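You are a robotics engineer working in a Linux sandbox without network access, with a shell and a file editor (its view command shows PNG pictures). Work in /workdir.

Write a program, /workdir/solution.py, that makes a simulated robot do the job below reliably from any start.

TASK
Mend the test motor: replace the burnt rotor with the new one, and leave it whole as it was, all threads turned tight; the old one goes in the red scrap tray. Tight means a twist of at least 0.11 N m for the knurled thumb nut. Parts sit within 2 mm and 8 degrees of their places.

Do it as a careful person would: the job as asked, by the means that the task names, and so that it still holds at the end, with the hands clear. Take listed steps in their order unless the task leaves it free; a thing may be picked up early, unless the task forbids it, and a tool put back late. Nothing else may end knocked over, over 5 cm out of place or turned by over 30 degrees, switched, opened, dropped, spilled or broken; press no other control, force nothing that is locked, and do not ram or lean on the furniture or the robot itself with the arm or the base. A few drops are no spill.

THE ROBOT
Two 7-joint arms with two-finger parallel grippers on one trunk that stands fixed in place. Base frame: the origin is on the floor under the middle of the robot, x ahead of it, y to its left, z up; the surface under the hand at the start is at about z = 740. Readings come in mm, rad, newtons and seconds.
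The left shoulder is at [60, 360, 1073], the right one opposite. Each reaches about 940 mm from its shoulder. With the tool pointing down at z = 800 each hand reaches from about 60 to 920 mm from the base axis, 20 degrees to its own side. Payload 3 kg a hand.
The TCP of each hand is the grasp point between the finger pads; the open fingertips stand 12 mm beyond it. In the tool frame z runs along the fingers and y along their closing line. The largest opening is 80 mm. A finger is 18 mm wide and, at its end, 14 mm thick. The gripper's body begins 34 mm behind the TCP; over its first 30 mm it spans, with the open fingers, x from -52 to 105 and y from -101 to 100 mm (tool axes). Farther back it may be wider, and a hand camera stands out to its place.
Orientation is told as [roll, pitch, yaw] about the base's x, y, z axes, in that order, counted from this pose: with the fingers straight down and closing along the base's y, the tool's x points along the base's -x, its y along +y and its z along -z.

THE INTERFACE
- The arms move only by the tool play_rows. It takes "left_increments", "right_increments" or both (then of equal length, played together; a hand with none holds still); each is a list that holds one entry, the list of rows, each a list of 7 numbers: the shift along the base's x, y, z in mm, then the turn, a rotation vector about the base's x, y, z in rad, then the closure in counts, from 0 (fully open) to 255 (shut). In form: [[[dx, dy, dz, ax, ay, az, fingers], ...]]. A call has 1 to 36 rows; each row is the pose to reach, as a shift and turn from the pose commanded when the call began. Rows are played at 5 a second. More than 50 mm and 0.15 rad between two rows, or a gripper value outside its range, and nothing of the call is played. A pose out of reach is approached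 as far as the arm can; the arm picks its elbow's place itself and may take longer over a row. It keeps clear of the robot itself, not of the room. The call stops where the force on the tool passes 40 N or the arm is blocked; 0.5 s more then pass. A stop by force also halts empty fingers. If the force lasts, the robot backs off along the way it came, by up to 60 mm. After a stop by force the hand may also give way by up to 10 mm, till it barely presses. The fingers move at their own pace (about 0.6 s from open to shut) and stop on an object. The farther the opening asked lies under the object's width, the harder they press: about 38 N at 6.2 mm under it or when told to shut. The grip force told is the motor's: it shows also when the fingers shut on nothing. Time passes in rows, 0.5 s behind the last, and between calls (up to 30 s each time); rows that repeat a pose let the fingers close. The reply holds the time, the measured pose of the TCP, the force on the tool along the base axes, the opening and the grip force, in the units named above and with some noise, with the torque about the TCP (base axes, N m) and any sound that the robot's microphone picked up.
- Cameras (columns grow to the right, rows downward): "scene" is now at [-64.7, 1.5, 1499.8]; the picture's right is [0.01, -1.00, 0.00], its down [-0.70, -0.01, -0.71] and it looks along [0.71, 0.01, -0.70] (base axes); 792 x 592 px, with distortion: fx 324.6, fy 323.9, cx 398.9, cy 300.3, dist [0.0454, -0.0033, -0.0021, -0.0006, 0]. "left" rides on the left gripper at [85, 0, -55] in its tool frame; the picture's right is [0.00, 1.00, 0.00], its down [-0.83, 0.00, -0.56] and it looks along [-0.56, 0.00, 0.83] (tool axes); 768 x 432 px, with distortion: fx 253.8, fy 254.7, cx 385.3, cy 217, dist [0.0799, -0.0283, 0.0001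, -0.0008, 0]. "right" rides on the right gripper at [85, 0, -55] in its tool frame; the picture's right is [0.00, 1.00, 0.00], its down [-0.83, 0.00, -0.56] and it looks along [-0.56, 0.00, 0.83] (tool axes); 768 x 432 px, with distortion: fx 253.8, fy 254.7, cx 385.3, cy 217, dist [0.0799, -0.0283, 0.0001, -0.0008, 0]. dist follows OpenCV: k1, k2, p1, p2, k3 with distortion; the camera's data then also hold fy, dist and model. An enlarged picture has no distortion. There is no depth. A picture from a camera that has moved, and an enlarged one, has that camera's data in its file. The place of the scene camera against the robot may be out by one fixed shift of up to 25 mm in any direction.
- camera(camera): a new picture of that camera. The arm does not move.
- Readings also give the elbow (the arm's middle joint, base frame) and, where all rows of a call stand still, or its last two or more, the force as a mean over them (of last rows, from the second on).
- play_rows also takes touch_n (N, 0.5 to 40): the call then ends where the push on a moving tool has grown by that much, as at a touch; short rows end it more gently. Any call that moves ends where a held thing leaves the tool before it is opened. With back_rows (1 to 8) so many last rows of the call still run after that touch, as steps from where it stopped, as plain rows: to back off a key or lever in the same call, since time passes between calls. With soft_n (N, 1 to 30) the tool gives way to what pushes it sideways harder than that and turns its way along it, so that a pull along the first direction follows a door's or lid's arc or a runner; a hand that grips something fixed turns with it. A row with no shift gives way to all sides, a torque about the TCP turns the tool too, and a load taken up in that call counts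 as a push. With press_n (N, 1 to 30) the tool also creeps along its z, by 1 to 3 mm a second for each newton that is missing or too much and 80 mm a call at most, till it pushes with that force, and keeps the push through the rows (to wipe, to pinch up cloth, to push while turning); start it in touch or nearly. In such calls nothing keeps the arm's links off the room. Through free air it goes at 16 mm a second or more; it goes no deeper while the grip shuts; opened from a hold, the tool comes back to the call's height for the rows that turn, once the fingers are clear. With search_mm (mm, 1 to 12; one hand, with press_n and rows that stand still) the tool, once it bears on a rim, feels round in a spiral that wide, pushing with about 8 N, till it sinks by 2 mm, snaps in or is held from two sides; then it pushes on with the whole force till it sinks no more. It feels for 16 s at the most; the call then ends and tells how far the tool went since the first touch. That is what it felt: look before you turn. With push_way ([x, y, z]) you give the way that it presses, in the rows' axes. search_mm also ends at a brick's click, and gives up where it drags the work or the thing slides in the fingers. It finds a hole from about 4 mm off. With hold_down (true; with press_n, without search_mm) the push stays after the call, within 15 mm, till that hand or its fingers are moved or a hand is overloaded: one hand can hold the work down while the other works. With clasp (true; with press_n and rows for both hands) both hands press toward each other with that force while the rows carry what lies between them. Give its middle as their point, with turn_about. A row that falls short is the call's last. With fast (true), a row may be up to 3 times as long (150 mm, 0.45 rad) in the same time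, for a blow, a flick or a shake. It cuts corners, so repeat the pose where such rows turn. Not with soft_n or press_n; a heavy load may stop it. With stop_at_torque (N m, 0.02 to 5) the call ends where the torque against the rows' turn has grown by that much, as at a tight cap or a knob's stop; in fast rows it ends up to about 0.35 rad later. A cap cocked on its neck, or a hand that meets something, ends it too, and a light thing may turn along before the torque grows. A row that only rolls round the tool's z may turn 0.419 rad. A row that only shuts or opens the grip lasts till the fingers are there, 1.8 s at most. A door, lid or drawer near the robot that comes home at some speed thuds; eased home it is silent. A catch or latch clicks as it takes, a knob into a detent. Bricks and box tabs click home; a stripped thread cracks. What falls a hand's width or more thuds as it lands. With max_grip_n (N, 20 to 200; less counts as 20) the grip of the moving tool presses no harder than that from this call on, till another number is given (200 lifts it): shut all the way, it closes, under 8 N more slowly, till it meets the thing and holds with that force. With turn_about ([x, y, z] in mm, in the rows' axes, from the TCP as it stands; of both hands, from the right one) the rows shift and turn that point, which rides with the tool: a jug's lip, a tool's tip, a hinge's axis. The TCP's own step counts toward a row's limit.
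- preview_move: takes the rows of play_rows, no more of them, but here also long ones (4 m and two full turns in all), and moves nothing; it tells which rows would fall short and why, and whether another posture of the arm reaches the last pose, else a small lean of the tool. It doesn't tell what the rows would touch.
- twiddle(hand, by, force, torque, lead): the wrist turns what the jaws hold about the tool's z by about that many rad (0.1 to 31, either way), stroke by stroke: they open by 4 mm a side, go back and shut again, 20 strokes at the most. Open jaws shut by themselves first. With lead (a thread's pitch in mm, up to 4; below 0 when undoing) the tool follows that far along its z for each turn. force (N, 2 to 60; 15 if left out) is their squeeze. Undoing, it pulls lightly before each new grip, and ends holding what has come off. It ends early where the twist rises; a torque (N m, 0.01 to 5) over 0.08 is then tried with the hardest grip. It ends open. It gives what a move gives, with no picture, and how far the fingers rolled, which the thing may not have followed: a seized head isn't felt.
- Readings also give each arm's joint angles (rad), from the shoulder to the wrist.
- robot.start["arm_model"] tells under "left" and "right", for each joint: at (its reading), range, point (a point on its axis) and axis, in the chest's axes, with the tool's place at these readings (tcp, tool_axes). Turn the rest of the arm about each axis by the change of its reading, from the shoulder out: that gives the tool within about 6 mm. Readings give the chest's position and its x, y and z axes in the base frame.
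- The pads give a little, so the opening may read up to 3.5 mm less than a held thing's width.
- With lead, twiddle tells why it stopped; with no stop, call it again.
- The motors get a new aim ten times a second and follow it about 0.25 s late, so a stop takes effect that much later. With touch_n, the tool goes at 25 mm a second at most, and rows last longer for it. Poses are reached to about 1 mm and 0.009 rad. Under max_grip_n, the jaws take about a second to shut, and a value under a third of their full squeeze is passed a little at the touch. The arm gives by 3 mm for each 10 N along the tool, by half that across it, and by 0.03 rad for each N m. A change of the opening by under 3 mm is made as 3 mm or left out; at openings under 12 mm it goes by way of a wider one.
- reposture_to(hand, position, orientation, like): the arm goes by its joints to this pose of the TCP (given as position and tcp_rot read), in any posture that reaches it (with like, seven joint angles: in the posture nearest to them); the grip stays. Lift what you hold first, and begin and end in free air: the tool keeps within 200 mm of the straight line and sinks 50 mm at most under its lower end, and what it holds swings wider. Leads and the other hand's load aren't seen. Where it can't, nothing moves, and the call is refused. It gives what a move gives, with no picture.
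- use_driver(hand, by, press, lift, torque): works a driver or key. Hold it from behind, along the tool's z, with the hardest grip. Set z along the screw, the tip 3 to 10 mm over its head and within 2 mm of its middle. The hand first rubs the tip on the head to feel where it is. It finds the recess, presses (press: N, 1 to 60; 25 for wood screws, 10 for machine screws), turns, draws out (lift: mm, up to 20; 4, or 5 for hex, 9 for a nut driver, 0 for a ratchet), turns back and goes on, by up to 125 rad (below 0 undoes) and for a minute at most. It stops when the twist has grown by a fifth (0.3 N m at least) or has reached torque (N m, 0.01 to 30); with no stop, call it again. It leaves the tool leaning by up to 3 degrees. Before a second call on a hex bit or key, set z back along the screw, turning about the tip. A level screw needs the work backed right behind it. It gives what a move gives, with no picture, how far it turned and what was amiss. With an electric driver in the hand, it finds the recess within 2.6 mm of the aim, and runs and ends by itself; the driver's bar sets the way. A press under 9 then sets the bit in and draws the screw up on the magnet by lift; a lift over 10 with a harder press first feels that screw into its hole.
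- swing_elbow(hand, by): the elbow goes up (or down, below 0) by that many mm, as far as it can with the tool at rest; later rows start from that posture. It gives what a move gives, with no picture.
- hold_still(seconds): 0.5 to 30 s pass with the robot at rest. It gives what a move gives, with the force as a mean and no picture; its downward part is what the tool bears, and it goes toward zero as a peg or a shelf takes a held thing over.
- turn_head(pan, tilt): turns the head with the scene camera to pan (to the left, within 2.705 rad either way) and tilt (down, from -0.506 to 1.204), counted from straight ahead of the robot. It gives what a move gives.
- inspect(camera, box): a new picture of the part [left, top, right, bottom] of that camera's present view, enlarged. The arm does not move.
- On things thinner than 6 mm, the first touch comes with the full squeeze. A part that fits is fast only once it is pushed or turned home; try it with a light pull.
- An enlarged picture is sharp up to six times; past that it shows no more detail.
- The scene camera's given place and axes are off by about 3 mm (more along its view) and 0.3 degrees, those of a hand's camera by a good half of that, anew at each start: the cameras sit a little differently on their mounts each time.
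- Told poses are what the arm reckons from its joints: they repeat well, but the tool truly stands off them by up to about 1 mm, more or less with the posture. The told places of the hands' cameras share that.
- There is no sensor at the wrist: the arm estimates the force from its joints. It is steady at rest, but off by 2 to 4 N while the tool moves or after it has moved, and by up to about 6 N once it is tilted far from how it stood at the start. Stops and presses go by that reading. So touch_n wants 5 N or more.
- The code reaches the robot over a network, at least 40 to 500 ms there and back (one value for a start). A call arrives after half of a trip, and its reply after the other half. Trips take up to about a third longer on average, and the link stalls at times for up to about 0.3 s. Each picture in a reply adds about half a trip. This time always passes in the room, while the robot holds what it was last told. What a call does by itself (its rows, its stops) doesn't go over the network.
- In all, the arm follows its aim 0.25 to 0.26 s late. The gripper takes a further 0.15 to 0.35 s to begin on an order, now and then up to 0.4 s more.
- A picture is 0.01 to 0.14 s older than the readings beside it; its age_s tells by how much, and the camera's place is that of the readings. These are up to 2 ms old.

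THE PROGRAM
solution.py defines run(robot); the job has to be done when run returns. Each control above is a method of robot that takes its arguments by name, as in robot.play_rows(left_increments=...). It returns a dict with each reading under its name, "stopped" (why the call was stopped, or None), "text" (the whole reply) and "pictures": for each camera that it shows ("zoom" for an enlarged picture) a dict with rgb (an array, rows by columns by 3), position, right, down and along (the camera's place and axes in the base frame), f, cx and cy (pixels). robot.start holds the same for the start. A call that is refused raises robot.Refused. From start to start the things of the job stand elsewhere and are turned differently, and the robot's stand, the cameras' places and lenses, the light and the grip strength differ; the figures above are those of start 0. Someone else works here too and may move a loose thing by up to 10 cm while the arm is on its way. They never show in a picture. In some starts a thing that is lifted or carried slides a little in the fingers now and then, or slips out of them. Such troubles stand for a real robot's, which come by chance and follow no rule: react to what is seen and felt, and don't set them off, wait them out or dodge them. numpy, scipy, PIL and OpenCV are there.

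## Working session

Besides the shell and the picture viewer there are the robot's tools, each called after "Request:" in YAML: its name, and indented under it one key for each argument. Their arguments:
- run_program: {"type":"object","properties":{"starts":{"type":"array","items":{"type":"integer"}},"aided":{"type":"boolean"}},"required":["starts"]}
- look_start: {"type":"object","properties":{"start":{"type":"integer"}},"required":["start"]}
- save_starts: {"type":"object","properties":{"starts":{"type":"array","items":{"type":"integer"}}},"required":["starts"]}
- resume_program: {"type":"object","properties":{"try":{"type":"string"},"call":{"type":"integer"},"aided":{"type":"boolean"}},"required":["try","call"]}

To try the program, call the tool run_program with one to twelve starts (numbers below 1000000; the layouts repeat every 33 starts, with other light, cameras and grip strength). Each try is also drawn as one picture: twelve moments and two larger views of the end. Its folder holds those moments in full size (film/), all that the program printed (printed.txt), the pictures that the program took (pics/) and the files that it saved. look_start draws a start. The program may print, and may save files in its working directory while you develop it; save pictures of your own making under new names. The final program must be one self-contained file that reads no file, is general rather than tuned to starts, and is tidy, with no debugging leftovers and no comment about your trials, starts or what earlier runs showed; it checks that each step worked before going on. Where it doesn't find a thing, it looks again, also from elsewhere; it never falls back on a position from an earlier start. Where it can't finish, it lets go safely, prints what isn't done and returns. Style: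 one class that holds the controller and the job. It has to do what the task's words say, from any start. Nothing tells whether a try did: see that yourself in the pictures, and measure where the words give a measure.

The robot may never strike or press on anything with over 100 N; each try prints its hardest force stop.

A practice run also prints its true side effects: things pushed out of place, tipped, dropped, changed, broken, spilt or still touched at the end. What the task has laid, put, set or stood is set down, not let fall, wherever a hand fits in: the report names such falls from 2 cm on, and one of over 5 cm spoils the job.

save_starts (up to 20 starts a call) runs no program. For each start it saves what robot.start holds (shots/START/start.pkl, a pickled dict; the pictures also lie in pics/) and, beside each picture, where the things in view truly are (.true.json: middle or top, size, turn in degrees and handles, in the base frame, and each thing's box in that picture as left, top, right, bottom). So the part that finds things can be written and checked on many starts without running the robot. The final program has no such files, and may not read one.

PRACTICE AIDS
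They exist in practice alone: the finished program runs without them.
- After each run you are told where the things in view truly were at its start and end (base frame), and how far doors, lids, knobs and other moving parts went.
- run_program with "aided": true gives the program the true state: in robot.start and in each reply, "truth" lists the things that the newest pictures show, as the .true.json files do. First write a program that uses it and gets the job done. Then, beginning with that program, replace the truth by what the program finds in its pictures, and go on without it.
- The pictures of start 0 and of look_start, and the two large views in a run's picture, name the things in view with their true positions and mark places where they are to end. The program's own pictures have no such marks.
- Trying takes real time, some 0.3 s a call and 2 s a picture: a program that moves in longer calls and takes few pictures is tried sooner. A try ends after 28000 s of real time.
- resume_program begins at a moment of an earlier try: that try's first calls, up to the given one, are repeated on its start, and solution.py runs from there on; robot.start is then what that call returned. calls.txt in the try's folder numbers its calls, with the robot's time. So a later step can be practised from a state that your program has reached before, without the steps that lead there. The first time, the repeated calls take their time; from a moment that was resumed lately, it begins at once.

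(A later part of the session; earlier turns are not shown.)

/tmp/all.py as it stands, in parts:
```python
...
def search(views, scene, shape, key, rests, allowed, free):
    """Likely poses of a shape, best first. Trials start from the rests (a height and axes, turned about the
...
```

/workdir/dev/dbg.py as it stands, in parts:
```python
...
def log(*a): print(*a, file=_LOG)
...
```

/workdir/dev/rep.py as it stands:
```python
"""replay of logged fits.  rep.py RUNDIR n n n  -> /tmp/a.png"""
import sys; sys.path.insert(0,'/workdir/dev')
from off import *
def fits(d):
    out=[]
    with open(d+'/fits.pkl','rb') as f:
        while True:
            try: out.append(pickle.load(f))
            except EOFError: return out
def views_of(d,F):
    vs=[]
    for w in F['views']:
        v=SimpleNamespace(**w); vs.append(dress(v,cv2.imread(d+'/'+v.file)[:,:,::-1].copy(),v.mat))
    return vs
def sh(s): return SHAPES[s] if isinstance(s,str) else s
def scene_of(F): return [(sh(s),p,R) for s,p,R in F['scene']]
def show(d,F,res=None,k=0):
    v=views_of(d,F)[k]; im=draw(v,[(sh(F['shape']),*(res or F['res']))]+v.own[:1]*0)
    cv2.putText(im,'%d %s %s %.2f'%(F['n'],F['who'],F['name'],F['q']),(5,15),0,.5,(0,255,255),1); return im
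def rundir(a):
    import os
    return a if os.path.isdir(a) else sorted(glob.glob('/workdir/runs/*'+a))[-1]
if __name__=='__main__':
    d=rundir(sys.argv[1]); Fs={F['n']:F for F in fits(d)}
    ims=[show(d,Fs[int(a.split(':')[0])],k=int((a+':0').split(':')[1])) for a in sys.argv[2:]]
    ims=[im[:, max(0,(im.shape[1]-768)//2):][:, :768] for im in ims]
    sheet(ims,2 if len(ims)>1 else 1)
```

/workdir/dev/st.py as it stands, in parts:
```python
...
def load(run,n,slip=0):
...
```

```bash
cd /workdir/dev; cat > stt.py <<'E'
import sys,glob,pickle,numpy as np
def items(fn):
    f=open(fn,'rb')
    while True:
        try: yield pickle.load(f)
        except EOFError: return
d=glob.glob('/workdir/runs/*'+sys.argv[1])[-1]
last=None
for n,c,k,l in items(d+'/log.pkl'):
    T=[(t['name'][:8],t['centre'],t.get('yaw'),t.get('tilt')) for t in l.get('truth',[]) if 'centre' in t and ('stator' in t['name'] or 'frame' in t['name'])]
    if T!=last: print(n,l['t'],T); last=T
for t in l['truth']: print(t)
E
python3 stt.py 033_start116 | cut -c1-260 | tail -50
```

```text
63 175.6 [('motor fr', [720.0, -120.0, 798.0], 91.0, 0), ('field st', [720.0, -120.0, 793.0], 90.0, 0)]
64 177.2 [('motor fr', [720.0, -120.0, 798.0], 90.0, 0), ('field st', [720.0, -120.0, 793.0], 90.0, 0)]
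69 195.8 [('motor fr', [720.0, -120.0, 798.0], 91.0, 0), ('field st', [720.0, -120.0, 793.0], 91.0, 0)]
72 205.8 [('motor fr', [720.0, -120.0, 798.0], 90.0, 0), ('field st', [720.0, -120.0, 793.0], 90.0, 0)]
160 384.8 [('motor fr', [720.0, -120.0, 798.0], 90.0, 0), ('field st', [720.0, -120.0, 793.0], 90.0, 1)]
161 387.6 [('motor fr', [720.0, -120.0, 798.0], 90.0, 0), ('field st', [720.0, -119.0, 793.0], 90.0, 0)]
162 406.2 [('motor fr', [720.0, -120.0, 798.0], 90.0, 0), ('field st', [720.0, -119.0, 793.0], 101.0, 0)]
197 465.0 [('motor fr', [721.0, -120.0, 798.0], 90.0, 0), ('field st', [721.0, -119.0, 793.0], 101.0, 0)]
198 470.2 [('motor fr', [721.0, -120.0, 798.0], 90.0, 0), ('field st', [720.0, -119.0, 793.0], 101.0, 0)]
200 472.6 [('motor fr', [720.0, -120.0, 798.0], 90.0, 0), ('field st', [720.0, -119.0, 793.0], 101.0, 0)]
208 494.1 [('motor fr', [720.0, -120.0, 798.0], 89.0, 0), ('field st', [720.0, -120.0, 793.0], 101.0, 0)]
212 506.0 [('motor fr', [720.0, -120.0, 798.0], 90.0, 0), ('field st', [720.0, -120.0, 793.0], 101.0, 0)]
214 514.6 [('motor fr', [720.0, -121.0, 798.0], 89.0, 0), ('field st', [720.0, -120.0, 793.0], 101.0, 0)]
215 516.8 [('motor fr', [720.0, -120.0, 798.0], 90.0, 0), ('field st', [720.0, -120.0, 793.0], 101.0, 0)]
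217 525.2 [('motor fr', [720.0, -121.0, 798.0], 90.0, 0), ('field st', [720.0, -120.0, 793.0], 101.0, 0)]
218 527.8 [('motor fr', [720.0, -120.0, 798.0], 90.0, 0), ('field st', [720.0, -120.0, 793.0], 101.0, 0)]
220 536.2 [('motor fr', [720.0, -121.0, 798.0], 90.0, 0), ('field st', [720.0, -120.0, 793.0], 101.0, 0)]
221 538.0 [('motor fr', [720.0, -120.0, 798.0], 89.0, 0), ('field st', [720.0, -120.0, 793.0], 101.0, 0)]
223 546.2 [('motor fr', [720.0, -121.0, 798.0], 89.0, 0), ('field st', [720.0, -120.0, 793.0], 101.0, 0)]
224 547.8 [('motor fr', [720.0, -120.0, 798.0], 90.0, 0), ('field st', [720.0, -120.0, 793.0], 101.0, 0)]
226 554.0 [('motor fr', [720.0, -120.0, 798.0], 89.0, 0), ('field st', [720.0, -120.0, 793.0], 101.0, 0)]
230 561.5 [('motor fr', [720.0, -120.0, 798.0], 90.0, 0), ('field st', [720.0, -120.0, 793.0], 101.0, 0)]
232 565.7 [('motor fr', [720.0, -120.0, 798.0], 89.0, 0), ('field st', [720.0, -120.0, 793.0], 101.0, 0)]
238 578.0 [('motor fr', [720.0, -120.0, 798.0], 89.0, 0), ('field st', [720.0, -120.0, 793.0], 101.0, 1)]
239 579.8 [('motor fr', [720.0, -120.0, 798.0], 89.0, 0), ('field st', [720.0, -120.0, 793.0], 101.0, 0)]
263 618.7 [('motor fr', [721.0, -120.0, 798.0], 90.0, 0), ('field st', [720.0, -120.0, 793.0], 101.0, 0)]
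265 624.9 [('motor fr', [720.0, -120.0, 798.0], 90.0, 0), ('field st', [720.0, -120.0, 793.0], 101.0, 0)]
274 647.8 [('motor fr', [720.0, -121.0, 798.0], 90.0, 0), ('field st', [720.0, -120.0, 793.0], 101.0, 0)]
277 657.8 [('motor fr', [720.0, -121.0, 798.0], 90.0, 0), ('field st', [720.0, -120.0, 793.0], 102.0, 0)]
280 667.8 [('motor fr', [720.0, -121.0, 798.0], 90.0, 0), ('field st', [720.0, -120.0, 793.0], 101.0, 0)]
281 669.8 [('motor fr', [720.0, -120.0, 798.0], 90.0, 0), ('field st', [720.0, -120.0, 793.0], 101.0, 0)]
283 678.2 [('motor fr', [720.0, -121.0, 798.0], 90.0, 0), ('field st', [720.0, -120.0, 793.0], 101.0, 1)]
284 680.0 [('motor fr', [720.0, -120.0, 798.0], 90.0, 0), ('field st', [720.0, -120.0, 793.0], 101.0, 1)]
289 698.3 [('motor fr', [720.0, -121.0, 798.0], 90.0, 0), ('field st', [720.0, -120.0, 793.0], 101.0, 0)]
290 699.9 [('motor fr', [720.0, -120.0, 798.0], 90.0, 0), ('field st', [720.0, -120.0, 793.0], 101.0, 0)]
292 706.1 [('motor fr', [720.0, -120.0, 798.0], 89.0, 0), ('field st', [720.0, -120.0, 793.0], 101.0, 0)]
311 743.2 [('motor fr', [720.0, -120.0, 798.0], 89.0, 0), ('field st', [720.0, -119.0, 793.0], 101.0, 0)]
313 747.6 [('motor fr', [720.0, -120.0, 798.0], 89.0, 0), ('field st', [720.0, -120.0, 793.0], 101.0, 0)]
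317 755.4 [('motor fr', [720.0, -120.0, 798.0], 89.0, 0), ('field st', [720.0, -119.0, 793.0], 101.0, 0)]
319 759.5 [('motor fr', [720.0, -120.0, 798.0], 89.0, 0), ('field st', [720.0, -120.0, 793.0], 101.0, 0)]
{'name': 'motor frame', 'centre': [720.0, -120.0, 798.0], 'size': [82.0, 28.0, 99.0], 'yaw': 89.0, 'tilt': 0, 'foot_top_z': [748.0, 847.0]}
{'name': 'field stator', 'centre': [720.0, -120.0, 793.0], 'size': [50.0, 50.0, 52.0], 'yaw': 101.0, 'tilt': 0, 'foot_top_z': [767.0, 819.0]}
{'name': 'new rotor', 'centre': [720.0, -120.0, 798.0], 'size': [29.0, 29.0, 96.0], 'yaw': 107.0, 'tilt': 0, 'foot_top_z': [750.0, 847.0]}
{'name': 'bearing bridge', 'centre': [720.0, -121.0, 827.0], 'size': [82.0, 24.0, 35.0], 'yaw': 89.0, 'tilt': 0, 'foot_top_z': [810.0, 845.0]}
{'name': 'knurled thumb nut', 'centre': [720.0, -153.0, 848.0], 'size': [18.0, 18.0, 13.0], 'yaw': -51.0, 'tilt': 0, 'foot_top_z': [842.0, 855.0]}
{'name': 'knurled thumb nut', 'centre': [720.0, -87.0, 848.0], 'size': [18.0, 18.0, 13.0], 'yaw': -156.0, 'tilt': 0, 'foot_top_z': [842.0, 855.0]}
{'name': 'burnt rotor', 'centre': [718.0, 103.0, 758.0], 'size': [29.0, 29.0, 96.0], 'yaw': 31.0, 'tilt': 90, 'foot_top_z': [739.0, 778.0]}
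{'name': 'red scrap tray', 'top': [720.0, 105.0, 743.0], 'size': [150.0, 120.0], 'yaw': 90.0}
{'name': 'leaflet', 'centre': [494.0, -199.0, 873.0], 'size': [420.0, 193.0, 265.0], 'yaw': 83.0, 'tilt': 0, 'foot_top_z': [740.0, 1005.0]}
{'name': 'rotor holder', 'centre': [720.0, -300.0, 748.0], 'size': [70.0, 60.0, 16.0], 'yaw': 90.0, 'tilt': 0, 'foot_top_z': [740.0, 756.0]}
```

```bash
cd /workdir/dev; cat > stt2.py <<'E'
import sys,glob,pickle,numpy as np,re
def items(fn):
    f=open(fn,'rb')
    while True:
        try: yield pickle.load(f)
        except EOFError: return
for pat in sys.argv[1:]:
  for d in sorted(glob.glob('/workdir/runs/'+pat)):
    who={}
    for line in open(d+'/log.txt'):
        m=re.match(r'  #(\d+) [\d.]+ (\S+) ',line)
        if m: who[int(m[1])]=m[2]
    last=None; out=[]; ev=[]
    for n,c,k,l in items(d+'/log.pkl'):
        T=[t for t in l.get('truth',[]) if 'stator' in t['name']]
        w=who.get(n,'')
        if 'install' in w and ('search_mm' in k or (l['stopped'] and 'feel' in w)):
            h='left' if 'left_increments' in k else 'right'
            ev.append('%s%s@%.0f'%('S' if 'search_mm' in k else 't','b' if l[h+'_gripper_width']>20 else 'r',l[h+'_position'][2]))
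        if T:
            y=T[0]['yaw']
            if last is not None and abs(y-last)>=2: out.append('%s:%+d'%(w,y-last))
            last=y
    print(d[-12:],'end',last,ev,out)
E
python3 stt2.py '026*' '027*' '028*' '031*' '033*' | cut -c1-220
```

```text
/026_start10 end 90.0 [] []
/026_start11 end 87.0 ['tr@869', 'Sr@835'] ['press<install:-2']
/026_start12 end 89.0 [] []
/026_start13 end 90.0 [] []
/026_start14 end 90.0 [] []
/026_start15 end 89.0 [] []
/026_start16 end 90.0 ['tr@869', 'Sr@834'] []
/026_start17 end 90.0 [] []
s/026_start2 end 89.0 [] []
s/026_start5 end 90.0 [] []
s/026_start8 end 89.0 [] []
s/026_start9 end 89.0 ['tr@869', 'Sr@836', 'tb@854', 'Sb@842'] ['press<install:+5', 'stroke<stroke:-4']
/027_start18 end 114.0 [] ['travel<bring:+22', 'travel<survey:+49', 'travel<bring:+16', 'travel<survey:-33', 'travel<bring:+13', 'travel<bring:-42']
/027_start19 end 90.0 [] []
/027_start22 end 90.0 [] []
/027_start23 end 90.0 ['tr@869', 'tb@855'] []
/027_start24 end 91.0 ['tb@854', 'Sb@841'] []
/027_start26 end 87.0 [] []
/027_start30 end 89.0 [] []
/027_start32 end 90.0 ['tr@868', 'Sr@834'] ['press<start_thread:+2']
s/027_start5 end 88.0 [] []
s/027_start9 end 84.0 ['tr@870', 'Sr@836', 'tb@855', 'Sb@852', 'tb@850', 'Sb@838'] ['press<install:-5']
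/028_start13 end 88.0 ['tr@870', 'Sr@867'] []
/028_start18 end 90.0 [] []
/028_start22 end 89.0 [] []
/028_start24 end 91.0 ['tb@854', 'Sb@848'] []
/028_start27 end 89.0 [] []
/028_start28 end 92.0 [] []
/028_start42 end 90.0 ['tb@852'] []
/028_start46 end 89.0 ['tr@869', 'Sr@834', 'tb@854', 'Sb@850', 'tb@852', 'Sb@839'] []
/028_start55 end 89.0 [] []
/028_start57 end 89.0 [] []
031_start100 end 89.0 [] []
031_start101 end 89.0 [] []
031_start102 end 89.0 [] []
031_start103 end 89.0 [] []
031_start104 end 91.0 [] []
031_start105 end 89.0 [] []
031_start106 end 89.0 [] []
031_start107 end 90.0 [] []
031_start108 end 87.0 ['tr@869', 'Sr@836'] ['press<install:-3']
031_start109 end 89.0 [] []
031_start110 end 89.0 ['tb@855', 'Sb@842'] []
031_start111 end 89.0 [] []
033_start112 end 86.0 ['tr@869', 'Sr@836'] ['press<install:-3']
033_start113 end 90.0 [] []
033_start114 end 89.0 ['tr@870', 'Sr@837', 'tb@855', 'Sb@855'] []
033_start115 end 93.0 ['tr@869', 'Sr@836'] ['press<install:+3']
033_start116 end 101.0 ['tr@869', 'Sr@834', 'tb@855', 'Sb@842'] ['press<install:+11']
033_start117 end 89.0 [] ['press<start_thread:-3']
033_start118 end 89.0 [] []
033_start119 end 92.0 ['tr@868', 'Sr@835'] ['press<install:+4']
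033_start120 end 88.0 ['tb@855'] []
033_start121 end 90.0 [] []
033_start122 end 90.0 [] []
033_start123 end 88.0 [] []
```

```bash
cd /workdir/runs; for r in 026_start11 026_start16 026_start9 027_start23 027_start32 027_start9 028_start13 028_start46 031_start108 033_start112 033_start114 033_start115 033_start119 027_start24 028_start24 028_start42 031_start110 033_start120; do echo $r; grep -B1 -A0 'press<install' $r/log.txt | grep 'feel\|press' | sed -e 's/, /,/g;s/  */ /g;s/q2 .* q6 [-0-9.]*//;s/the force on the tool changed.*//;s/the [a-z]* tool went since the first touch//;s/stopped in row . ([a-z]* hand)://' | awk '{$1="";$2="";$4="";$7="";print}' | cut -c1-170 | grep -v '\[[-0-9.]*,[-0-9.]*,84[0-4].[0-9]\] .* w 23.[0-9] [0-9.]* *$'; done
```

```text
026_start11
  feel<install  20 [720.5,-70.9,868.8]  F [0.2,-0.7,-0.3] w 13.3 41.7 ["stopped in row 13 (right hand):
  press<install  10 [720.4,-71.0,868.5]  F [-2.1,-1.2,7.0] w 13.3 41.7
  press<install  3 [718.2,-74.1,835.3]  F [1.2,1.4,2.8] w 13.3 42.2 [': [-2.2,-2.9,-33.2]',' it sank and bears again,or is held from two sides; the commanded pose is now 
026_start16
  feel<install  20 [769.6,-20.0,869.1]  F [0.3,-0.2,-0.2] w 12.9 43.9 ["stopped in row 13 (left hand):
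  press<install  10 [769.5,-19.7,845.0]  F [0.1,1.3,0.8] w 12.9 43.7
  press<install  3 [768.8,-17.8,833.8]  F [-1.4,-3.4,7.4] w 13.3 43.5 [': [-1.1,2.2,-2.2]']
  feel<install  6 [769.7,-19.7,845.9]  F [0.8,-1.1,1.5] w 23.6 43.7
026_start9
  feel<install  20 [720.2,-70.0,869.2]  F [-1.2,1.1,1.2] w 13.2 38.0 ["stopped in row 13 (left hand):
  press<install  10 [720.1,-69.0,868.6]  F [-1.0,0.2,6.0] w 13.2 39.0
  press<install  3 [716.7,-69.5,835.8]  F [-1.9,1.2,-0.4] w 13.2 37.7 [': [-3.8,-0.3,-32.9]',' it sank and bears again,or is held from two sides; the commanded pose is no
  feel<install  6 [719.0,-72.5,854.2]  F [1.4,0.1,-2.2] w 23.8 38.1 ["
  press<install  10 [720.0,-71.8,852.5]  F [0.1,-0.5,7.2] w 23.8 38.1
  press<install  3 [720.9,-71.6,841.7]  F [0.1,1.9,-0.9] w 23.8 37.9 [': [1.0,0.1,-10.7]',' it sank and bears again,or is held from two sides; the commanded pose is now t
027_start23
  feel<install  20 [721.4,-24.0,868.9]  F [0.3,-0.7,-2.9] w 12.6 49.6 ["stopped in row 13 (right hand):
  press<install  10 [720.8,-24.7,836.1]  F [-2.7,-2.4,8.1] w 12.6 50.0
  feel<install  6 [722.0,-17.8,854.6]  F [1.3,-0.2,0.2] w 23.7 50.1 ["
027_start32
  feel<install  20 [770.3,-19.7,867.6]  F [0.0,-1.4,0.6] w 13.2 39.3 ["stopped in row 14 (left hand):
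  press<install  10 [769.8,-19.2,844.3]  F [1.2,-2.9,0.3] w 13.2 39.8
  press<install  3 [767.8,-20.8,833.9]  F [5.3,-4.0,8.1] w 13.2 39.6 [': [-2.5,-1.3,-1.2]']
027_start9
  feel<install  20 [720.2,-70.7,869.7]  F [-1.2,3.7,-0.4] w 13.2 38.1 ["stopped in row 13 (left hand):
  press<install  10 [720.3,-70.6,869.6]  F [-1.6,1.6,7.5] w 13.2 38.2
  press<install  3 [721.5,-70.9,836.3]  F [-0.7,1.2,0.1] w 13.2 38.5 [': [1.1,-0.6,-33.5]',' it sank and bears again,or is held from two sides; the commanded pose is now 
  feel<install  6 [722.9,-70.6,855.0]  F [0.7,-0.4,-1.7] w 23.8 37.7 ["
  press<install  10 [723.3,-70.6,853.7]  F [-1.2,-2.4,7.7] w 23.8 37.8
  press<install  3 [725.0,-70.5,852.0]  F [-1.8,-2.3,6.7] w 23.8 37.8 [': [1.8,-0.1,-1.3]']
  feel<install  6 [722.4,-70.5,849.8]  F [0.0,-0.1,-0.5] w 23.8 38.1 ["
  press<install  10 [722.8,-70.2,849.4]  F [-0.3,-0.4,6.6] w 23.8 37.4
  press<install  3 [723.7,-69.4,838.5]  F [1.0,-0.9,0.3] w 23.8 37.3 [': [0.7,0.8,-10.9]',' it sank and bears again,or is held from two sides; the commanded pose is now t
028_start13
  feel<install  20 [720.9,-78.4,870.3]  F [1.9,-2.8,3.6] w 12.9 44.0 ["stopped in row 13 (right hand):
  press<install  10 [720.2,-78.1,870.2]  F [-0.4,-3.2,6.1] w 12.9 43.9
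  press<install  3 [720.8,-79.7,867.4]  F [-2.9,-2.6,9.9] w 12.9 44.6 [': [0.6,-1.5,-2.4]']
028_start46
  feel<install  20 [719.7,-76.7,868.7]  F [-0.9,0.2,0.7] w 12.6 50.3 ["stopped in row 13 (right hand):
  press<install  10 [719.2,-76.4,852.8]  F [-1.9,0.0,0.3] w 12.6 50.1
  press<install  3 [719.0,-74.6,834.4]  F [-2.1,-2.0,10.2] w 12.8 50.5 [': [-1.2,2.2,-1.7]']
  feel<install  6 [717.8,-68.3,853.9]  F [-2.0,0.8,0.5] w 23.6 50.1 ["
  press<install  10 [718.3,-67.9,853.9]  F [-3.0,-0.5,7.3] w 23.6 49.9
  press<install  3 [718.1,-69.1,849.9]  F [-2.6,-1.8,7.6] w 23.6 50.1 [': [-0.5,-1.1,-3.9]']
  feel<install  6 [718.6,-67.2,852.4]  F [-1.9,0.2,0.7] w 23.8 49.9 ["
  press<install  10 [718.4,-67.2,846.6]  F [-1.4,0.3,0.6] w 23.8 49.9
  press<install  3 [716.8,-69.5,838.8]  F [1.1,2.6,6.5] w 23.6 49.9 [': [-2.8,-2.2,-1.5]']
031_start108
  feel<install  20 [721.5,-65.6,869.4]  F [-0.7,-0.8,0.4] w 12.8 44.8 ["stopped in row 13 (left hand):
  press<install  10 [721.5,-65.5,869.0]  F [0.4,-0.8,6.7] w 12.8 45.7
  press<install  3 [721.7,-64.0,836.4]  F [-0.7,-1.0,1.0] w 12.8 45.1 [': [0.2,1.5,-32.4]',' it sank and bears again,or is held from two sides; the commanded pose is now 
033_start112
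  feel<install  20 [720.8,-74.5,869.0]  F [-0.9,-1.4,-3.5] w 12.7 41.9 ["stopped in row 13 (right hand):
  press<install  10 [721.3,-75.3,868.6]  F [-2.6,-2.4,8.1] w 12.7 42.3
  press<install  3 [718.3,-76.8,836.4]  F [-1.3,-2.6,-1.8] w 12.7 42.2 [': [-3.0,-1.5,-32.3]',' it sank and bears again,or is held from two sides; the commanded pose is n
033_start114
  feel<install  20 [769.4,33.2,869.5]  F [4.0,1.7,-2.0] w 12.8 48.0 ["stopped in row 14 (left hand):
  press<install  10 [769.3,33.3,869.2]  F [3.0,2.8,6.7] w 12.8 47.6
  press<install  3 [769.0,35.8,836.7]  F [3.2,0.5,0.2] w 13.0 47.9 [': [-0.4,1.8,-32.5]',' it sank and bears again,or is held from two sides; the commanded pose is now th
  feel<install  6 [770.8,24.0,854.7]  F [0.2,0.5,0.6] w 23.6 48.3 ["
  press<install  10 [770.5,24.2,854.6]  F [-1.4,-0.1,7.1] w 23.6 48.0
  press<install  3 [771.9,26.9,854.9]  F [-4.4,2.2,7.4] w 23.6 48.0 [': [1.0,2.8,0.1]']
033_start115
  feel<install  20 [770.4,-16.2,868.8]  F [-1.0,3.4,0.8] w 12.8 36.1 ["stopped in row 13 (left hand):
  press<install  10 [770.3,-16.2,868.6]  F [-2.2,3.1,7.1] w 12.8 35.7
  press<install  3 [766.2,-18.1,835.6]  F [-1.6,1.7,0.5] w 13.2 35.7 [': [-3.9,-1.8,-33.0]',' it sank and bears again,or is held from two sides; the commanded pose is now
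  feel<install  6 [770.0,-18.5,852.7]  F [-0.7,-0.4,2.2] w 23.4 35.9
  press<install  10 [770.7,-18.4,849.8]  F [-1.9,-1.1,8.3] w 23.4 36.3
033_start119
  feel<install  20 [769.4,-66.0,868.5]  F [-2.4,0.7,0.3] w 12.6 43.0 ["stopped in row 13 (left hand):
  press<install  10 [770.0,-65.9,868.1]  F [-4.3,1.3,6.2] w 12.6 43.0
  press<install  3 [765.6,-65.0,835.1]  F [-1.3,1.0,1.0] w 12.8 42.9 [': [-4.6,1.0,-33.3]',' it sank and bears again,or is held from two sides; the commanded pose is now 
027_start24
  feel<install  6 [722.2,83.3,854.0]  F [-0.2,-1.3,2.4] w 23.7 44.3 ["
  press<install  10 [721.9,83.7,854.0]  F [-1.3,-2.4,7.9] w 23.7 43.9
  press<install  3 [719.5,82.7,840.8]  F [1.2,-2.8,3.7] w 23.7 43.4 [': [-2.5,-1.1,-13.3]',' it sank and bears again,or is held from two sides; the commanded pose is now 
028_start24
  feel<install  6 [722.4,83.7,854.4]  F [1.5,-0.3,-0.6] w 23.7 44.3 ["
  press<install  10 [722.0,83.1,854.3]  F [1.3,-1.7,7.5] w 23.7 43.3
  press<install  3 [720.5,80.2,848.4]  F [2.0,2.2,7.0] w 23.7 44.2 [': [-1.6,-2.9,-5.7]']
028_start42
  feel<install  6 [720.4,-70.2,851.7]  F [3.2,1.0,-1.2] w 23.8 43.6 ["
031_start110
  feel<install  6 [721.5,-67.0,855.1]  F [0.4,0.8,-0.8] w 23.7 39.7 ["
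  press<install  10 [721.7,-66.6,855.0]  F [-0.1,-2.0,7.6] w 23.7 40.4
  press<install  3 [718.7,-68.0,842.0]  F [0.0,-1.2,1.3] w 23.7 40.1 [': [-2.9,-1.4,-12.9]',' it sank and bears again,or is held from two sides; the commanded pose is now
033_start120
  feel<install  6 [721.5,-116.6,854.9]  F [-0.3,-0.1,-1.0] w 23.8 39.0 ["
```

```bash
cd /workdir/dev; cat > ins.py <<'E'
import sys,glob,pickle,numpy as np,re
np.set_printoptions(precision=1,suppress=True)
def items(fn):
    f=open(fn,'rb')
    while True:
        try: yield pickle.load(f)
        except EOFError: return
what=sys.argv[1]
for pat in sys.argv[2:]:
  for d in sorted(glob.glob('/workdir/runs/'+pat)):
    L=open(d+'/log.txt').read().split('\n')
    R={n:(c,k,l) for n,c,k,l in items(d+'/log.pkl')}
    for i,line in enumerate(L):
        m=re.match(r'  #(\d+) [\d.]+ feel<install (.)',line)
        if not m: continue
        n=int(m[1]); h={'l':'left','r':'right'}[m[2]]; l=R[n][2]
        if (l[h+'_gripper_width']>20)!=(what=='bridge'): continue
        T={t['name']:t for t in R[n-1][2]['truth'] if 'centre' in t}
        part=T.get('bearing bridge') if what=='bridge' else min((T[k] for k in T if k.endswith(' rotor')),key=lambda t:-t['centre'][2])
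        S=T['field stator']; F=T['motor frame']
        fl=[x for x in L[i-8:i] if x.startswith('  fit')][-4:]
        e=[re.search(r'q ([\d.]+).*ERR \[(.*?)\]',x) for x in fl]
        e=' '.join('%s(%s)'%(x[1][1:],','.join(x[2].split()[:2])) if x else '?' for x in e)
        print(d[-12:],m[2],'yaw %4.1f'%l[h+'_tcp_rot'][2],'TOUCH' if l['stopped'] else '     ','part-frame',np.subtract(part['centre'],F['centre'])[:2],'t',part['tilt'],'stator',np.subtract(S['centre'],F['centre'])[:2],e)
E
python3 ins.py rotor '026*' '027*' '028*' '031*' '033*' | cut -c1-200
```

```text
/026_start10 r yaw  1.5       part-frame [1. 1.] t 1 stator [0. 0.] .73(0.6,-0.3) .72(0.4,0.2) .73(-0.1,0.3) .65(0.7,0.2)
/026_start11 r yaw  1.6 TOUCH part-frame [0. 2.] t 1 stator [0. 0.] .83(0.2,1.1) .61(-0.6,1.4) .86(-0.4,1.) .60(-0.4,1.9)
/026_start12 r yaw  1.6       part-frame [0. 0.] t 2 stator [0. 0.] .81(0.6,-0.1) .79(0.2,-1.3) .84(0.6,-1.1) .65(-0.1,-0.9)
/026_start13 r yaw  1.6       part-frame [0. 1.] t 1 stator [0. 0.] .84(0.,0.) .65(-0.4,-0.4) .86(0.3,0.2) .60(-0.,0.4)
/026_start14 l yaw -1.6       part-frame [-1. -2.] t 0 stator [ 0. -1.] .80(0.2,0.1) .60(-1.1,-1.6) .80(-0.3,0.5) .64(-1.1,-1.8)
/026_start15 l yaw -1.4       part-frame [-1.  0.] t 1 stator [0. 0.] .79(0.3,-1.3) .70(-1.4,0.6) .80(-0.2,-0.6) .58(-0.9,0.1)
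/026_start16 l yaw -1.4 TOUCH part-frame [-1. -2.] t 0 stator [0. 1.] .84(-0.3,-0.2) .62(-1.,-0.7) .79(-0.8,-0.8) .62(-0.8,-0.8)
/026_start17 r yaw  1.6       part-frame [1. 0.] t 1 stator [0. 0.] .80(-0.6,-0.9) .69(0.,-1.2) .82(-0.5,-0.3) .62(-0.2,-0.6)
s/026_start2 r yaw  1.6       part-frame [0. 0.] t 1 stator [0. 0.] .82(-0.7,-0.4) .70(-0.4,-0.3) .80(-0.9,0.4) .63(-0.4,0.)
s/026_start8 r yaw  1.4       part-frame [0. 2.] t 0 stator [0. 0.] .78(-0.4,-1.4) .71(-0.4,-0.) .75(0.6,-0.7) .62(0.2,0.6)
s/026_start9 l yaw -1.4 TOUCH part-frame [-1. -1.] t 1 stator [0. 0.] .80(-0.1,-0.4) .63(-0.5,-0.8) .80(0.2,-0.7) .62(-0.,-0.9)
/027_start19 l yaw -1.5       part-frame [ 0. -1.] t 1 stator [0. 1.] .81(-0.9,-0.4) .57(-1.2,-0.8) .79(-0.9,-0.3) .63(-0.8,-0.3)
/027_start23 r yaw  1.6 TOUCH part-frame [0. 1.] t 1 stator [0. 0.] .77(1.,0.5) .60(0.2,0.8) .78(0.8,0.5) .59(0.3,1.1)
/027_start24 r yaw  1.5       part-frame [1. 2.] t 1 stator [1. 1.] .78(-0.1,0.9) .71(1.,1.6) .80(-0.1,0.7) .53(1.,2.)
/027_start26 r yaw  1.5       part-frame [0. 1.] t 1 stator [0. 0.] .79(-0.,0.3) .75(-0.5,0.7) .80(0.5,0.2) .55(-0.3,0.4)
/027_start30 r yaw  1.6       part-frame [0. 0.] t 2 stator [0. 0.] .79(-0.8,-0.1) .74(-0.1,-0.8) .78(-0.8,-0.8) .59(-0.6,-0.)
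/027_start32 l yaw -1.4 TOUCH part-frame [ 1. -1.] t 1 stator [0. 0.] .81(0.3,-0.4) .69(0.2,-1.1) .79(0.5,-0.8) .61(0.2,-1.3)
s/027_start5 r yaw  1.4       part-frame [ 1. -1.] t 0 stator [ 0. -1.] .78(0.3,-0.2) .72(-0.1,-1.2) .81(-0.2,0.) .66(0.2,-0.5)
s/027_start9 l yaw -1.4 TOUCH part-frame [ 1. -2.] t 0 stator [0. 0.] .83(-0.1,-0.5) .55(-0.1,-1.2) .80(0.2,-0.5) .64(0.1,-1.5)
/028_start13 r yaw  1.6 TOUCH part-frame [-1.  3.] t 1 stator [-1.  0.] .71(-0.,-2.7) .72(-0.7,0.6) .78(-0.1,-1.4) .58(-0.3,0.8)
/028_start18 r yaw  1.4       part-frame [ 1. -1.] t 1 stator [0. 0.] .80(1.5,-0.8) .59(1.2,-1.8) .77(1.3,-0.6) .60(1.7,-1.1)
/028_start22 r yaw  1.4       part-frame [0. 1.] t 1 stator [-1.  0.] .79(0.3,-0.9) .70(-0.8,-0.1) .77(-0.6,-0.7) .64(-0.7,0.5)
/028_start24 r yaw  1.4       part-frame [1. 2.] t 1 stator [1. 1.] .82(-0.5,0.4) .72(0.5,1.6) .82(0.1,0.9) .54(1.1,1.9)
/028_start27 r yaw  1.6       part-frame [1. 2.] t 1 stator [0. 0.] .77(0.7,-0.7) .63(0.2,0.8) .80(0.2,-0.3) .63(0.1,1.1)
/028_start28 r yaw  1.6       part-frame [-1.  1.] t 1 stator [0. 0.] .65(0.2,0.2) .65(-0.9,0.9) .73(0.3,0.4) .56(-0.7,1.)
/028_start42 l yaw -1.4       part-frame [ 1. -1.] t 0 stator [0. 0.] .83(0.7,-0.4) .52(0.,0.1) .78(0.4,0.) .56(0.7,-0.7)
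/028_start46 r yaw  1.6 TOUCH part-frame [-1.  1.] t 2 stator [0. 0.] .76(-0.5,0.1) .70(-0.7,-0.3) .75(-0.9,-0.3) .53(-0.8,0.1)
/028_start55 r yaw  1.4       part-frame [0. 0.] t 1 stator [0. 0.] .78(0.1,-0.7) .74(-0.7,-1.) .82(0.3,-1.3) .61(-0.2,-0.3)
/028_start57 r yaw  1.4       part-frame [-1.  0.] t 1 stator [-1. -1.] .83(-0.6,-0.8) .67(-1.2,-1.4) .86(-0.6,-0.8) .61(-1.1,-0.5)
031_start100 r yaw  1.5       part-frame [ 0. -1.] t 1 stator [0. 0.] .75(0.7,-0.6) .64(-0.1,-1.1) .77(0.6,-0.7) .51(0.4,-0.8)
031_start101 r yaw  1.6       part-frame [1. 0.] t 2 stator [0. 0.] .81(-0.2,-0.6) .68(-0.4,-0.5) .78(-0.2,-0.9) .66(0.1,-0.1)
031_start102 r yaw  1.4       part-frame [0. 2.] t 1 stator [0. 1.] .79(-0.1,0.3) .69(-0.3,1.8) .81(0.2,0.2) .57(0.3,1.8)
031_start103 r yaw  1.6       part-frame [ 0. -1.] t 2 stator [0. 0.] .77(0.3,-1.2) .64(0.2,-1.7) .82(0.2,-0.9) .59(0.2,-1.2)
031_start104 r yaw  1.4       part-frame [-1. -1.] t 2 stator [-1.  0.] .77(-0.4,-0.9) .64(-0.8,-1.2) .78(-0.6,-0.8) .63(-0.7,-1.2)
031_start105 r yaw  1.4       part-frame [0. 1.] t 2 stator [0. 0.] .79(0.2,-1.4) .72(0.1,0.1) .79(0.9,-1.) .53(0.5,0.4)
031_start106 r yaw  1.4       part-frame [ 0. -1.] t 1 stator [ 0. -1.] .79(-0.1,-0.1) .66(-0.4,-1.2) .76(-0.1,-0.1) .62(-0.2,-1.1)
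031_start107 r yaw  1.4       part-frame [-1.  1.] t 0 stator [-1.  0.] .78(1.7,-0.6) .65(0.3,-0.4) .78(0.9,-1.3) .61(-0.4,-0.2)
031_start108 l yaw -1.5 TOUCH part-frame [ 1. -1.] t 1 stator [0. 0.] .76(0.8,-0.8) .62(0.7,-0.9) .77(1.8,-1.1) .56(1.,-1.5)
031_start109 r yaw  1.4       part-frame [1. 0.] t 0 stator [ 0. -1.] .75(0.4,0.4) .70(0.4,-0.1) .78(0.4,0.) .59(0.5,-0.)
031_start110 r yaw  1.6       part-frame [0. 1.] t 1 stator [-1.  0.] .79(0.7,-0.2) .71(0.1,0.2) .82(-0.1,-1.) .60(-0.1,0.3)
031_start111 r yaw  1.6       part-frame [0. 1.] t 1 stator [0. 0.] .81(-0.8,-0.7) .74(-0.4,0.4) .80(-0.4,-0.4) .64(-0.2,0.7)
033_start112 r yaw  1.6 TOUCH part-frame [0. 2.] t 2 stator [0. 0.] .78(-0.2,1.3) .62(0.,1.1) .84(0.1,0.3) .60(0.,1.6)
033_start113 l yaw -1.6       part-frame [ 0. -1.] t 1 stator [1. 0.] .82(-1.7,-0.4) .62(-0.7,-0.3) .82(-2.1,-0.1) .54(-1.1,-0.5)
033_start114 l yaw -1.4 TOUCH part-frame [-1. -1.] t 1 stator [0. 0.] .82(-0.6,-1.2) .62(-1.,-1.7) .81(-0.1,-1.7) .59(-0.8,-2.)
033_start115 l yaw -1.4 TOUCH part-frame [ 0. -2.] t 1 stator [0. 0.] .78(0.,-0.7) .65(-0.1,-1.8) .75(0.4,-1.2) .62(0.1,-1.9)
033_start116 r yaw  1.6 TOUCH part-frame [0. 1.] t 2 stator [0. 0.] .80(0.,0.4) .73(0.7,0.2) .78(0.8,-0.7) .59(1.1,0.3)
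033_start117 r yaw  1.4       part-frame [0. 2.] t 1 stator [1. 1.] .78(0.5,-1.4) .71(0.2,0.1) .81(0.7,-1.) .63(0.8,0.4)
033_start118 l yaw -1.6       part-frame [-1. -1.] t 1 stator [0. 0.] .79(-0.2,-0.6) .68(-1.1,-1.1) .79(-0.2,-0.6) .65(-0.7,-1.1)
033_start119 l yaw -1.4 TOUCH part-frame [ 0. -1.] t 0 stator [0. 0.] .79(0.2,0.2) .64(0.2,-0.2) .75(-0.4,0.) .63(0.1,-0.2)
033_start120 r yaw  1.6       part-frame [0. 1.] t 2 stator [0. 0.] .74(1.,0.5) .77(0.4,0.8) .80(0.8,0.4) .60(0.2,1.)
033_start123 l yaw -1.6       part-frame [ 1. -1.] t 1 stator [0. 0.] .79(0.5,-1.2) .77(0.6,-1.3) .81(0.2,-0.5) .60(0.7,-1.5)
```

```bash
cd /workdir/dev; python3 ins.py bridge '026*' '027*' '028*' '031*' '033*' | cut -c1-200 | sed 's/stator //;s/part-frame//'
```

```text
/026_start10 r yaw -1.6        [0. 0.] t 1 [0. 1.] .52(-0.4,0.) .70(0.2,-0.5) .60(-0.2,0.1) .87(0.1,0.1)
/026_start11 r yaw  1.6        [1. 0.] t 1 [ 0. -1.] .83(-0.5,2.2) .65(0.1,1.2) .78(-0.4,1.8) .67(0.1,1.5)
/026_start12 r yaw  1.6        [-1.  0.] t 0 [0. 0.] .90(0.3,-0.1) .80(0.,-0.5) .85(0.3,-0.5) .78(-0.5,-0.5)
/026_start13 r yaw  1.6        [0. 1.] t 1 [0. 0.] .89(0.2,0.9) .74(0.1,0.9) .86(0.3,1.1) .75(0.3,1.4)
/026_start14 r yaw  1.6        [0. 0.] t 0 [-1.  0.] .89(-0.1,0.3) .73(-0.4,0.3) .83(-0.1,-0.3) .69(-0.5,0.5)
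/026_start15 r yaw -1.6        [0. 1.] t 1 [0. 0.] .69(0.,0.4) .69(-0.1,-0.4) .72(0.4,0.2) .84(-0.3,0.7)
/026_start16 r yaw  1.6        [ 0. -1.] t 1 [0. 0.] .83(-0.8,0.1) .71(-1.,-0.4) .84(-0.5,0.4) .74(-0.9,-0.1)
s/026_start2 r yaw  1.6        [0. 1.] t 1 [0. 1.] .86(-1.,1.5) .74(-0.3,1.1) .84(-0.9,0.3) .71(-0.4,1.3)
s/026_start8 r yaw  1.6        [0. 0.] t 1 [0. 1.] .83(0.1,0.9) .74(0.4,0.9) .79(0.6,0.8) .73(0.6,1.2)
s/026_start9 r yaw  1.5 TOUCH  [-2. -1.] t 0 [-2. -1.] .85(0.6,-1.1) .56(-1.1,-1.7) .82(0.7,-0.8) .57(-1.2,-1.3)
/027_start19 r yaw  1.6        [-1.  1.] t 0 [0. 0.] .86(-1.4,0.6) .79(-1.2,0.1) .89(-0.5,0.2) .75(-1.,0.5)
/027_start23 r yaw  1.6 TOUCH  [1. 2.] t 0 [1. 1.] .82(0.4,0.8) .73(0.9,1.3) .80(0.6,0.6) .72(0.9,2.)
/027_start24 r yaw  1.5 TOUCH  [1. 2.] t 1 [1. 1.] .82(0.,1.6) .75(1.,2.1) .77(-0.,1.5) .69(1.3,2.4)
/027_start26 r yaw  1.6        [0. 0.] t 0 [0. 0.] .80(-0.1,0.5) .77(-0.5,0.2) .78(-0.2,0.7) .73(-0.2,0.7)
/027_start30 r yaw  1.6        [ 0. -1.] t 1 [0. 0.] .87(-0.1,-0.) .77(-0.3,-0.1) .81(-0.2,0.6) .77(-0.1,0.4)
/027_start32 r yaw  1.6        [-1.  1.] t 1 [-1.  0.] .82(0.2,0.6) .68(-1.,1.2) .80(0.3,0.7) .69(-1.2,1.6)
s/027_start5 r yaw  1.6        [ 0. -1.] t 0 [0. 0.] .83(0.6,0.3) .79(0.6,-0.3) .82(0.3,0.7) .72(0.4,-0.1)
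s/027_start9 r yaw  1.5 TOUCH  [ 2. -1.] t 0 [2. 0.] .83(0.5,-0.9) .69(1.7,-1.) .83(0.,-0.8) .74(2.2,-0.5)
s/027_start9 r yaw  1.5 TOUCH  [0. 0.] t 5 [1. 0.] .82(1.4,-0.7) .74(1.9,-0.7) .80(1.8,-1.1) .74(2.1,-0.4)
/028_start13 r yaw  1.6        [-1.  2.] t 1 [0. 1.] .89(0.1,0.7) .74(0.1,1.3) .85(-0.2,1.) .73(-0.,1.4)
/028_start18 r yaw -1.6        [1. 0.] t 0 [0. 0.] .63(0.2,-0.9) .76(0.7,-1.2) .67(0.4,-0.9) .71(0.7,-1.4)
/028_start22 r yaw  1.6        [0. 0.] t 1 [-1.  1.] .85(-0.3,-0.5) .72(-0.6,0.3) .82(-0.3,-0.5) .75(-0.7,0.5)
/028_start24 r yaw  1.6 TOUCH  [1. 2.] t 1 [1. 1.] .82(-0.3,1.3) .73(0.9,1.9) .80(-0.4,1.3) .73(0.9,2.2)
/028_start27 r yaw  1.6        [1. 1.] t 1 [0. 1.] .83(0.6,1.) .72(0.7,1.1) .86(0.7,0.9) .76(0.9,2.)
/028_start28 r yaw  1.6        [-1.  1.] t 0 [0. 0.] .87(-0.7,2.) .70(-0.7,1.3) .77(-0.,1.5) .71(-0.8,1.6)
/028_start42 r yaw  1.6 TOUCH  [1. 0.] t 0 [0. 0.] .82(-0.2,1.3) .73(-0.4,-0.4) .79(-0.6,1.2) .68(-0.2,0.5)
/028_start46 r yaw  1.6 TOUCH  [-2.  1.] t 2 [-2.  1.] .75(-0.7,0.5) .73(-2.3,1.) .69(-0.9,0.4) .76(-2.2,1.5)
/028_start46 r yaw  1.6 TOUCH  [0. 1.] t 8 [-1.  1.] .64(-1.8,1.9) .74(-1.8,0.7) .68(-2.6,0.6) .73(-1.7,1.3)
/028_start55 r yaw  1.6        [-1.  0.] t 0 [0. 0.] .80(-0.3,-0.1) .76(-0.7,-0.3) .81(0.3,-0.9) .75(-0.4,0.2)
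/028_start57 r yaw  1.6        [-1. -1.] t 0 [-1.  0.] .86(-0.8,0.4) .76(-1.5,-0.4) .86(-0.3,0.3) .78(-1.1,-0.5)
031_start100 r yaw  1.6        [0. 0.] t 1 [0. 0.] .80(-0.,0.) .79(0.4,-0.3) .76(0.1,0.2) .75(0.2,0.)
031_start101 r yaw  1.6        [0. 0.] t 1 [0. 1.] .80(0.1,-1.2) .68(0.1,0.2) .80(0.4,-0.7) .71(0.1,0.3)
031_start102 r yaw  1.6        [0. 1.] t 1 [0. 1.] .83(0.1,1.7) .71(0.1,2.) .82(-0.1,1.8) .71(0.1,2.2)
031_start103 r yaw  1.6        [ 1. -1.] t 0 [0. 0.] .88(0.6,-0.4) .68(0.5,-0.9) .79(0.4,-1.1) .73(0.7,-0.9)
031_start104 r yaw  1.6        [ 0. -1.] t 1 [-1.  0.] .81(-0.3,-0.6) .75(-0.7,-1.1) .82(-0.,-0.7) .73(-0.3,-0.6)
031_start105 r yaw -1.6        [0. 0.] t 3 [0. 0.] .63(0.5,-0.5) .74(0.4,-0.4) .62(-0.3,-0.2) .68(0.5,-0.3)
031_start106 r yaw  1.6        [ 0. -1.] t 1 [ 0. -1.] .88(0.4,-0.) .73(-0.2,-0.4) .81(0.1,-0.) .73(-0.5,-0.3)
031_start107 r yaw  1.6        [0. 0.] t 1 [-1.  0.] .84(1.1,0.2) .68(0.4,0.3) .83(0.9,0.3) .72(0.4,0.7)
031_start108 r yaw  1.6        [ 1. -2.] t 0 [1. 0.] .82(-0.4,0.6) .79(0.5,-0.8) .76(0.,0.7) .72(0.8,-0.8)
031_start109 r yaw -1.6        [ 1. -1.] t 0 [0. 0.] .71(0.5,0.2) .75(0.3,-0.9) .72(-0.5,0.9) .78(0.1,-0.8)
031_start110 r yaw  1.6 TOUCH  [0. 2.] t 1 [0. 1.] .87(0.,0.9) .71(-0.1,1.) .80(0.4,0.5) .71(0.,1.8)
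031_start111 r yaw  1.6        [0. 0.] t 0 [0. 0.] .90(0.2,-0.3) .72(-0.,-0.3) .82(0.2,0.2) .70(-0.2,0.2)
033_start112 r yaw  1.6        [0. 1.] t 1 [-1.  0.] .83(-0.1,1.5) .72(-0.2,1.8) .80(-0.,1.5) .66(-0.2,2.)
033_start113 r yaw  1.6        [0. 0.] t 0 [1. 0.] .86(-0.8,0.3) .75(-0.2,-0.7) .81(-1.,0.) .72(0.,0.2)
033_start114 r yaw -1.6 TOUCH  [ 1. -5.] t 0 [1. 1.] .74(-0.7,0.9) .59(0.3,-4.5) .77(-0.3,0.8) .55(-0.1,-4.9)
033_start115 r yaw  1.6        [ 0. -1.] t 0 [-1. -1.] .82(-0.1,1.) .69(0.4,-0.4) .76(0.1,0.6) .70(0.,0.1)
033_start116 r yaw  1.6 TOUCH  [0. 1.] t 1 [0. 1.] .84(0.2,0.3) .73(0.5,2.) .77(0.2,0.8) .65(0.3,2.5)
033_start117 r yaw -1.6        [0. 0.] t 0 [1. 1.] .78(0.2,-1.3) .77(-0.1,-1.4) .75(-0.1,-1.4) .78(0.3,-1.1)
033_start118 r yaw  1.6        [ 0. -1.] t 0 [ 0. -1.] .83(0.3,-0.7) .77(-0.3,-1.2) .82(0.,0.1) .72(-0.1,-0.9)
033_start119 r yaw  1.6        [ 0. -1.] t 1 [-1. -1.] .83(0.,-0.2) .72(-0.6,-1.4) .81(0.1,-0.7) .77(-0.5,-1.3)
033_start120 r yaw  1.6 TOUCH  [0. 2.] t 0 [0. 0.] .82(0.4,0.7) .70(0.1,1.1) .74(0.5,1.2) .67(0.3,2.2)
033_start123 r yaw  1.6        [1. 0.] t 1 [ 1. -1.] .76(-0.2,0.9) .74(0.4,0.) .70(-0.3,1.) .67(0.4,0.6)
```

```bash
cd /workdir/dev; python3 rep.py 033_start116 116 118 109 111
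```

```text
(no output)
```

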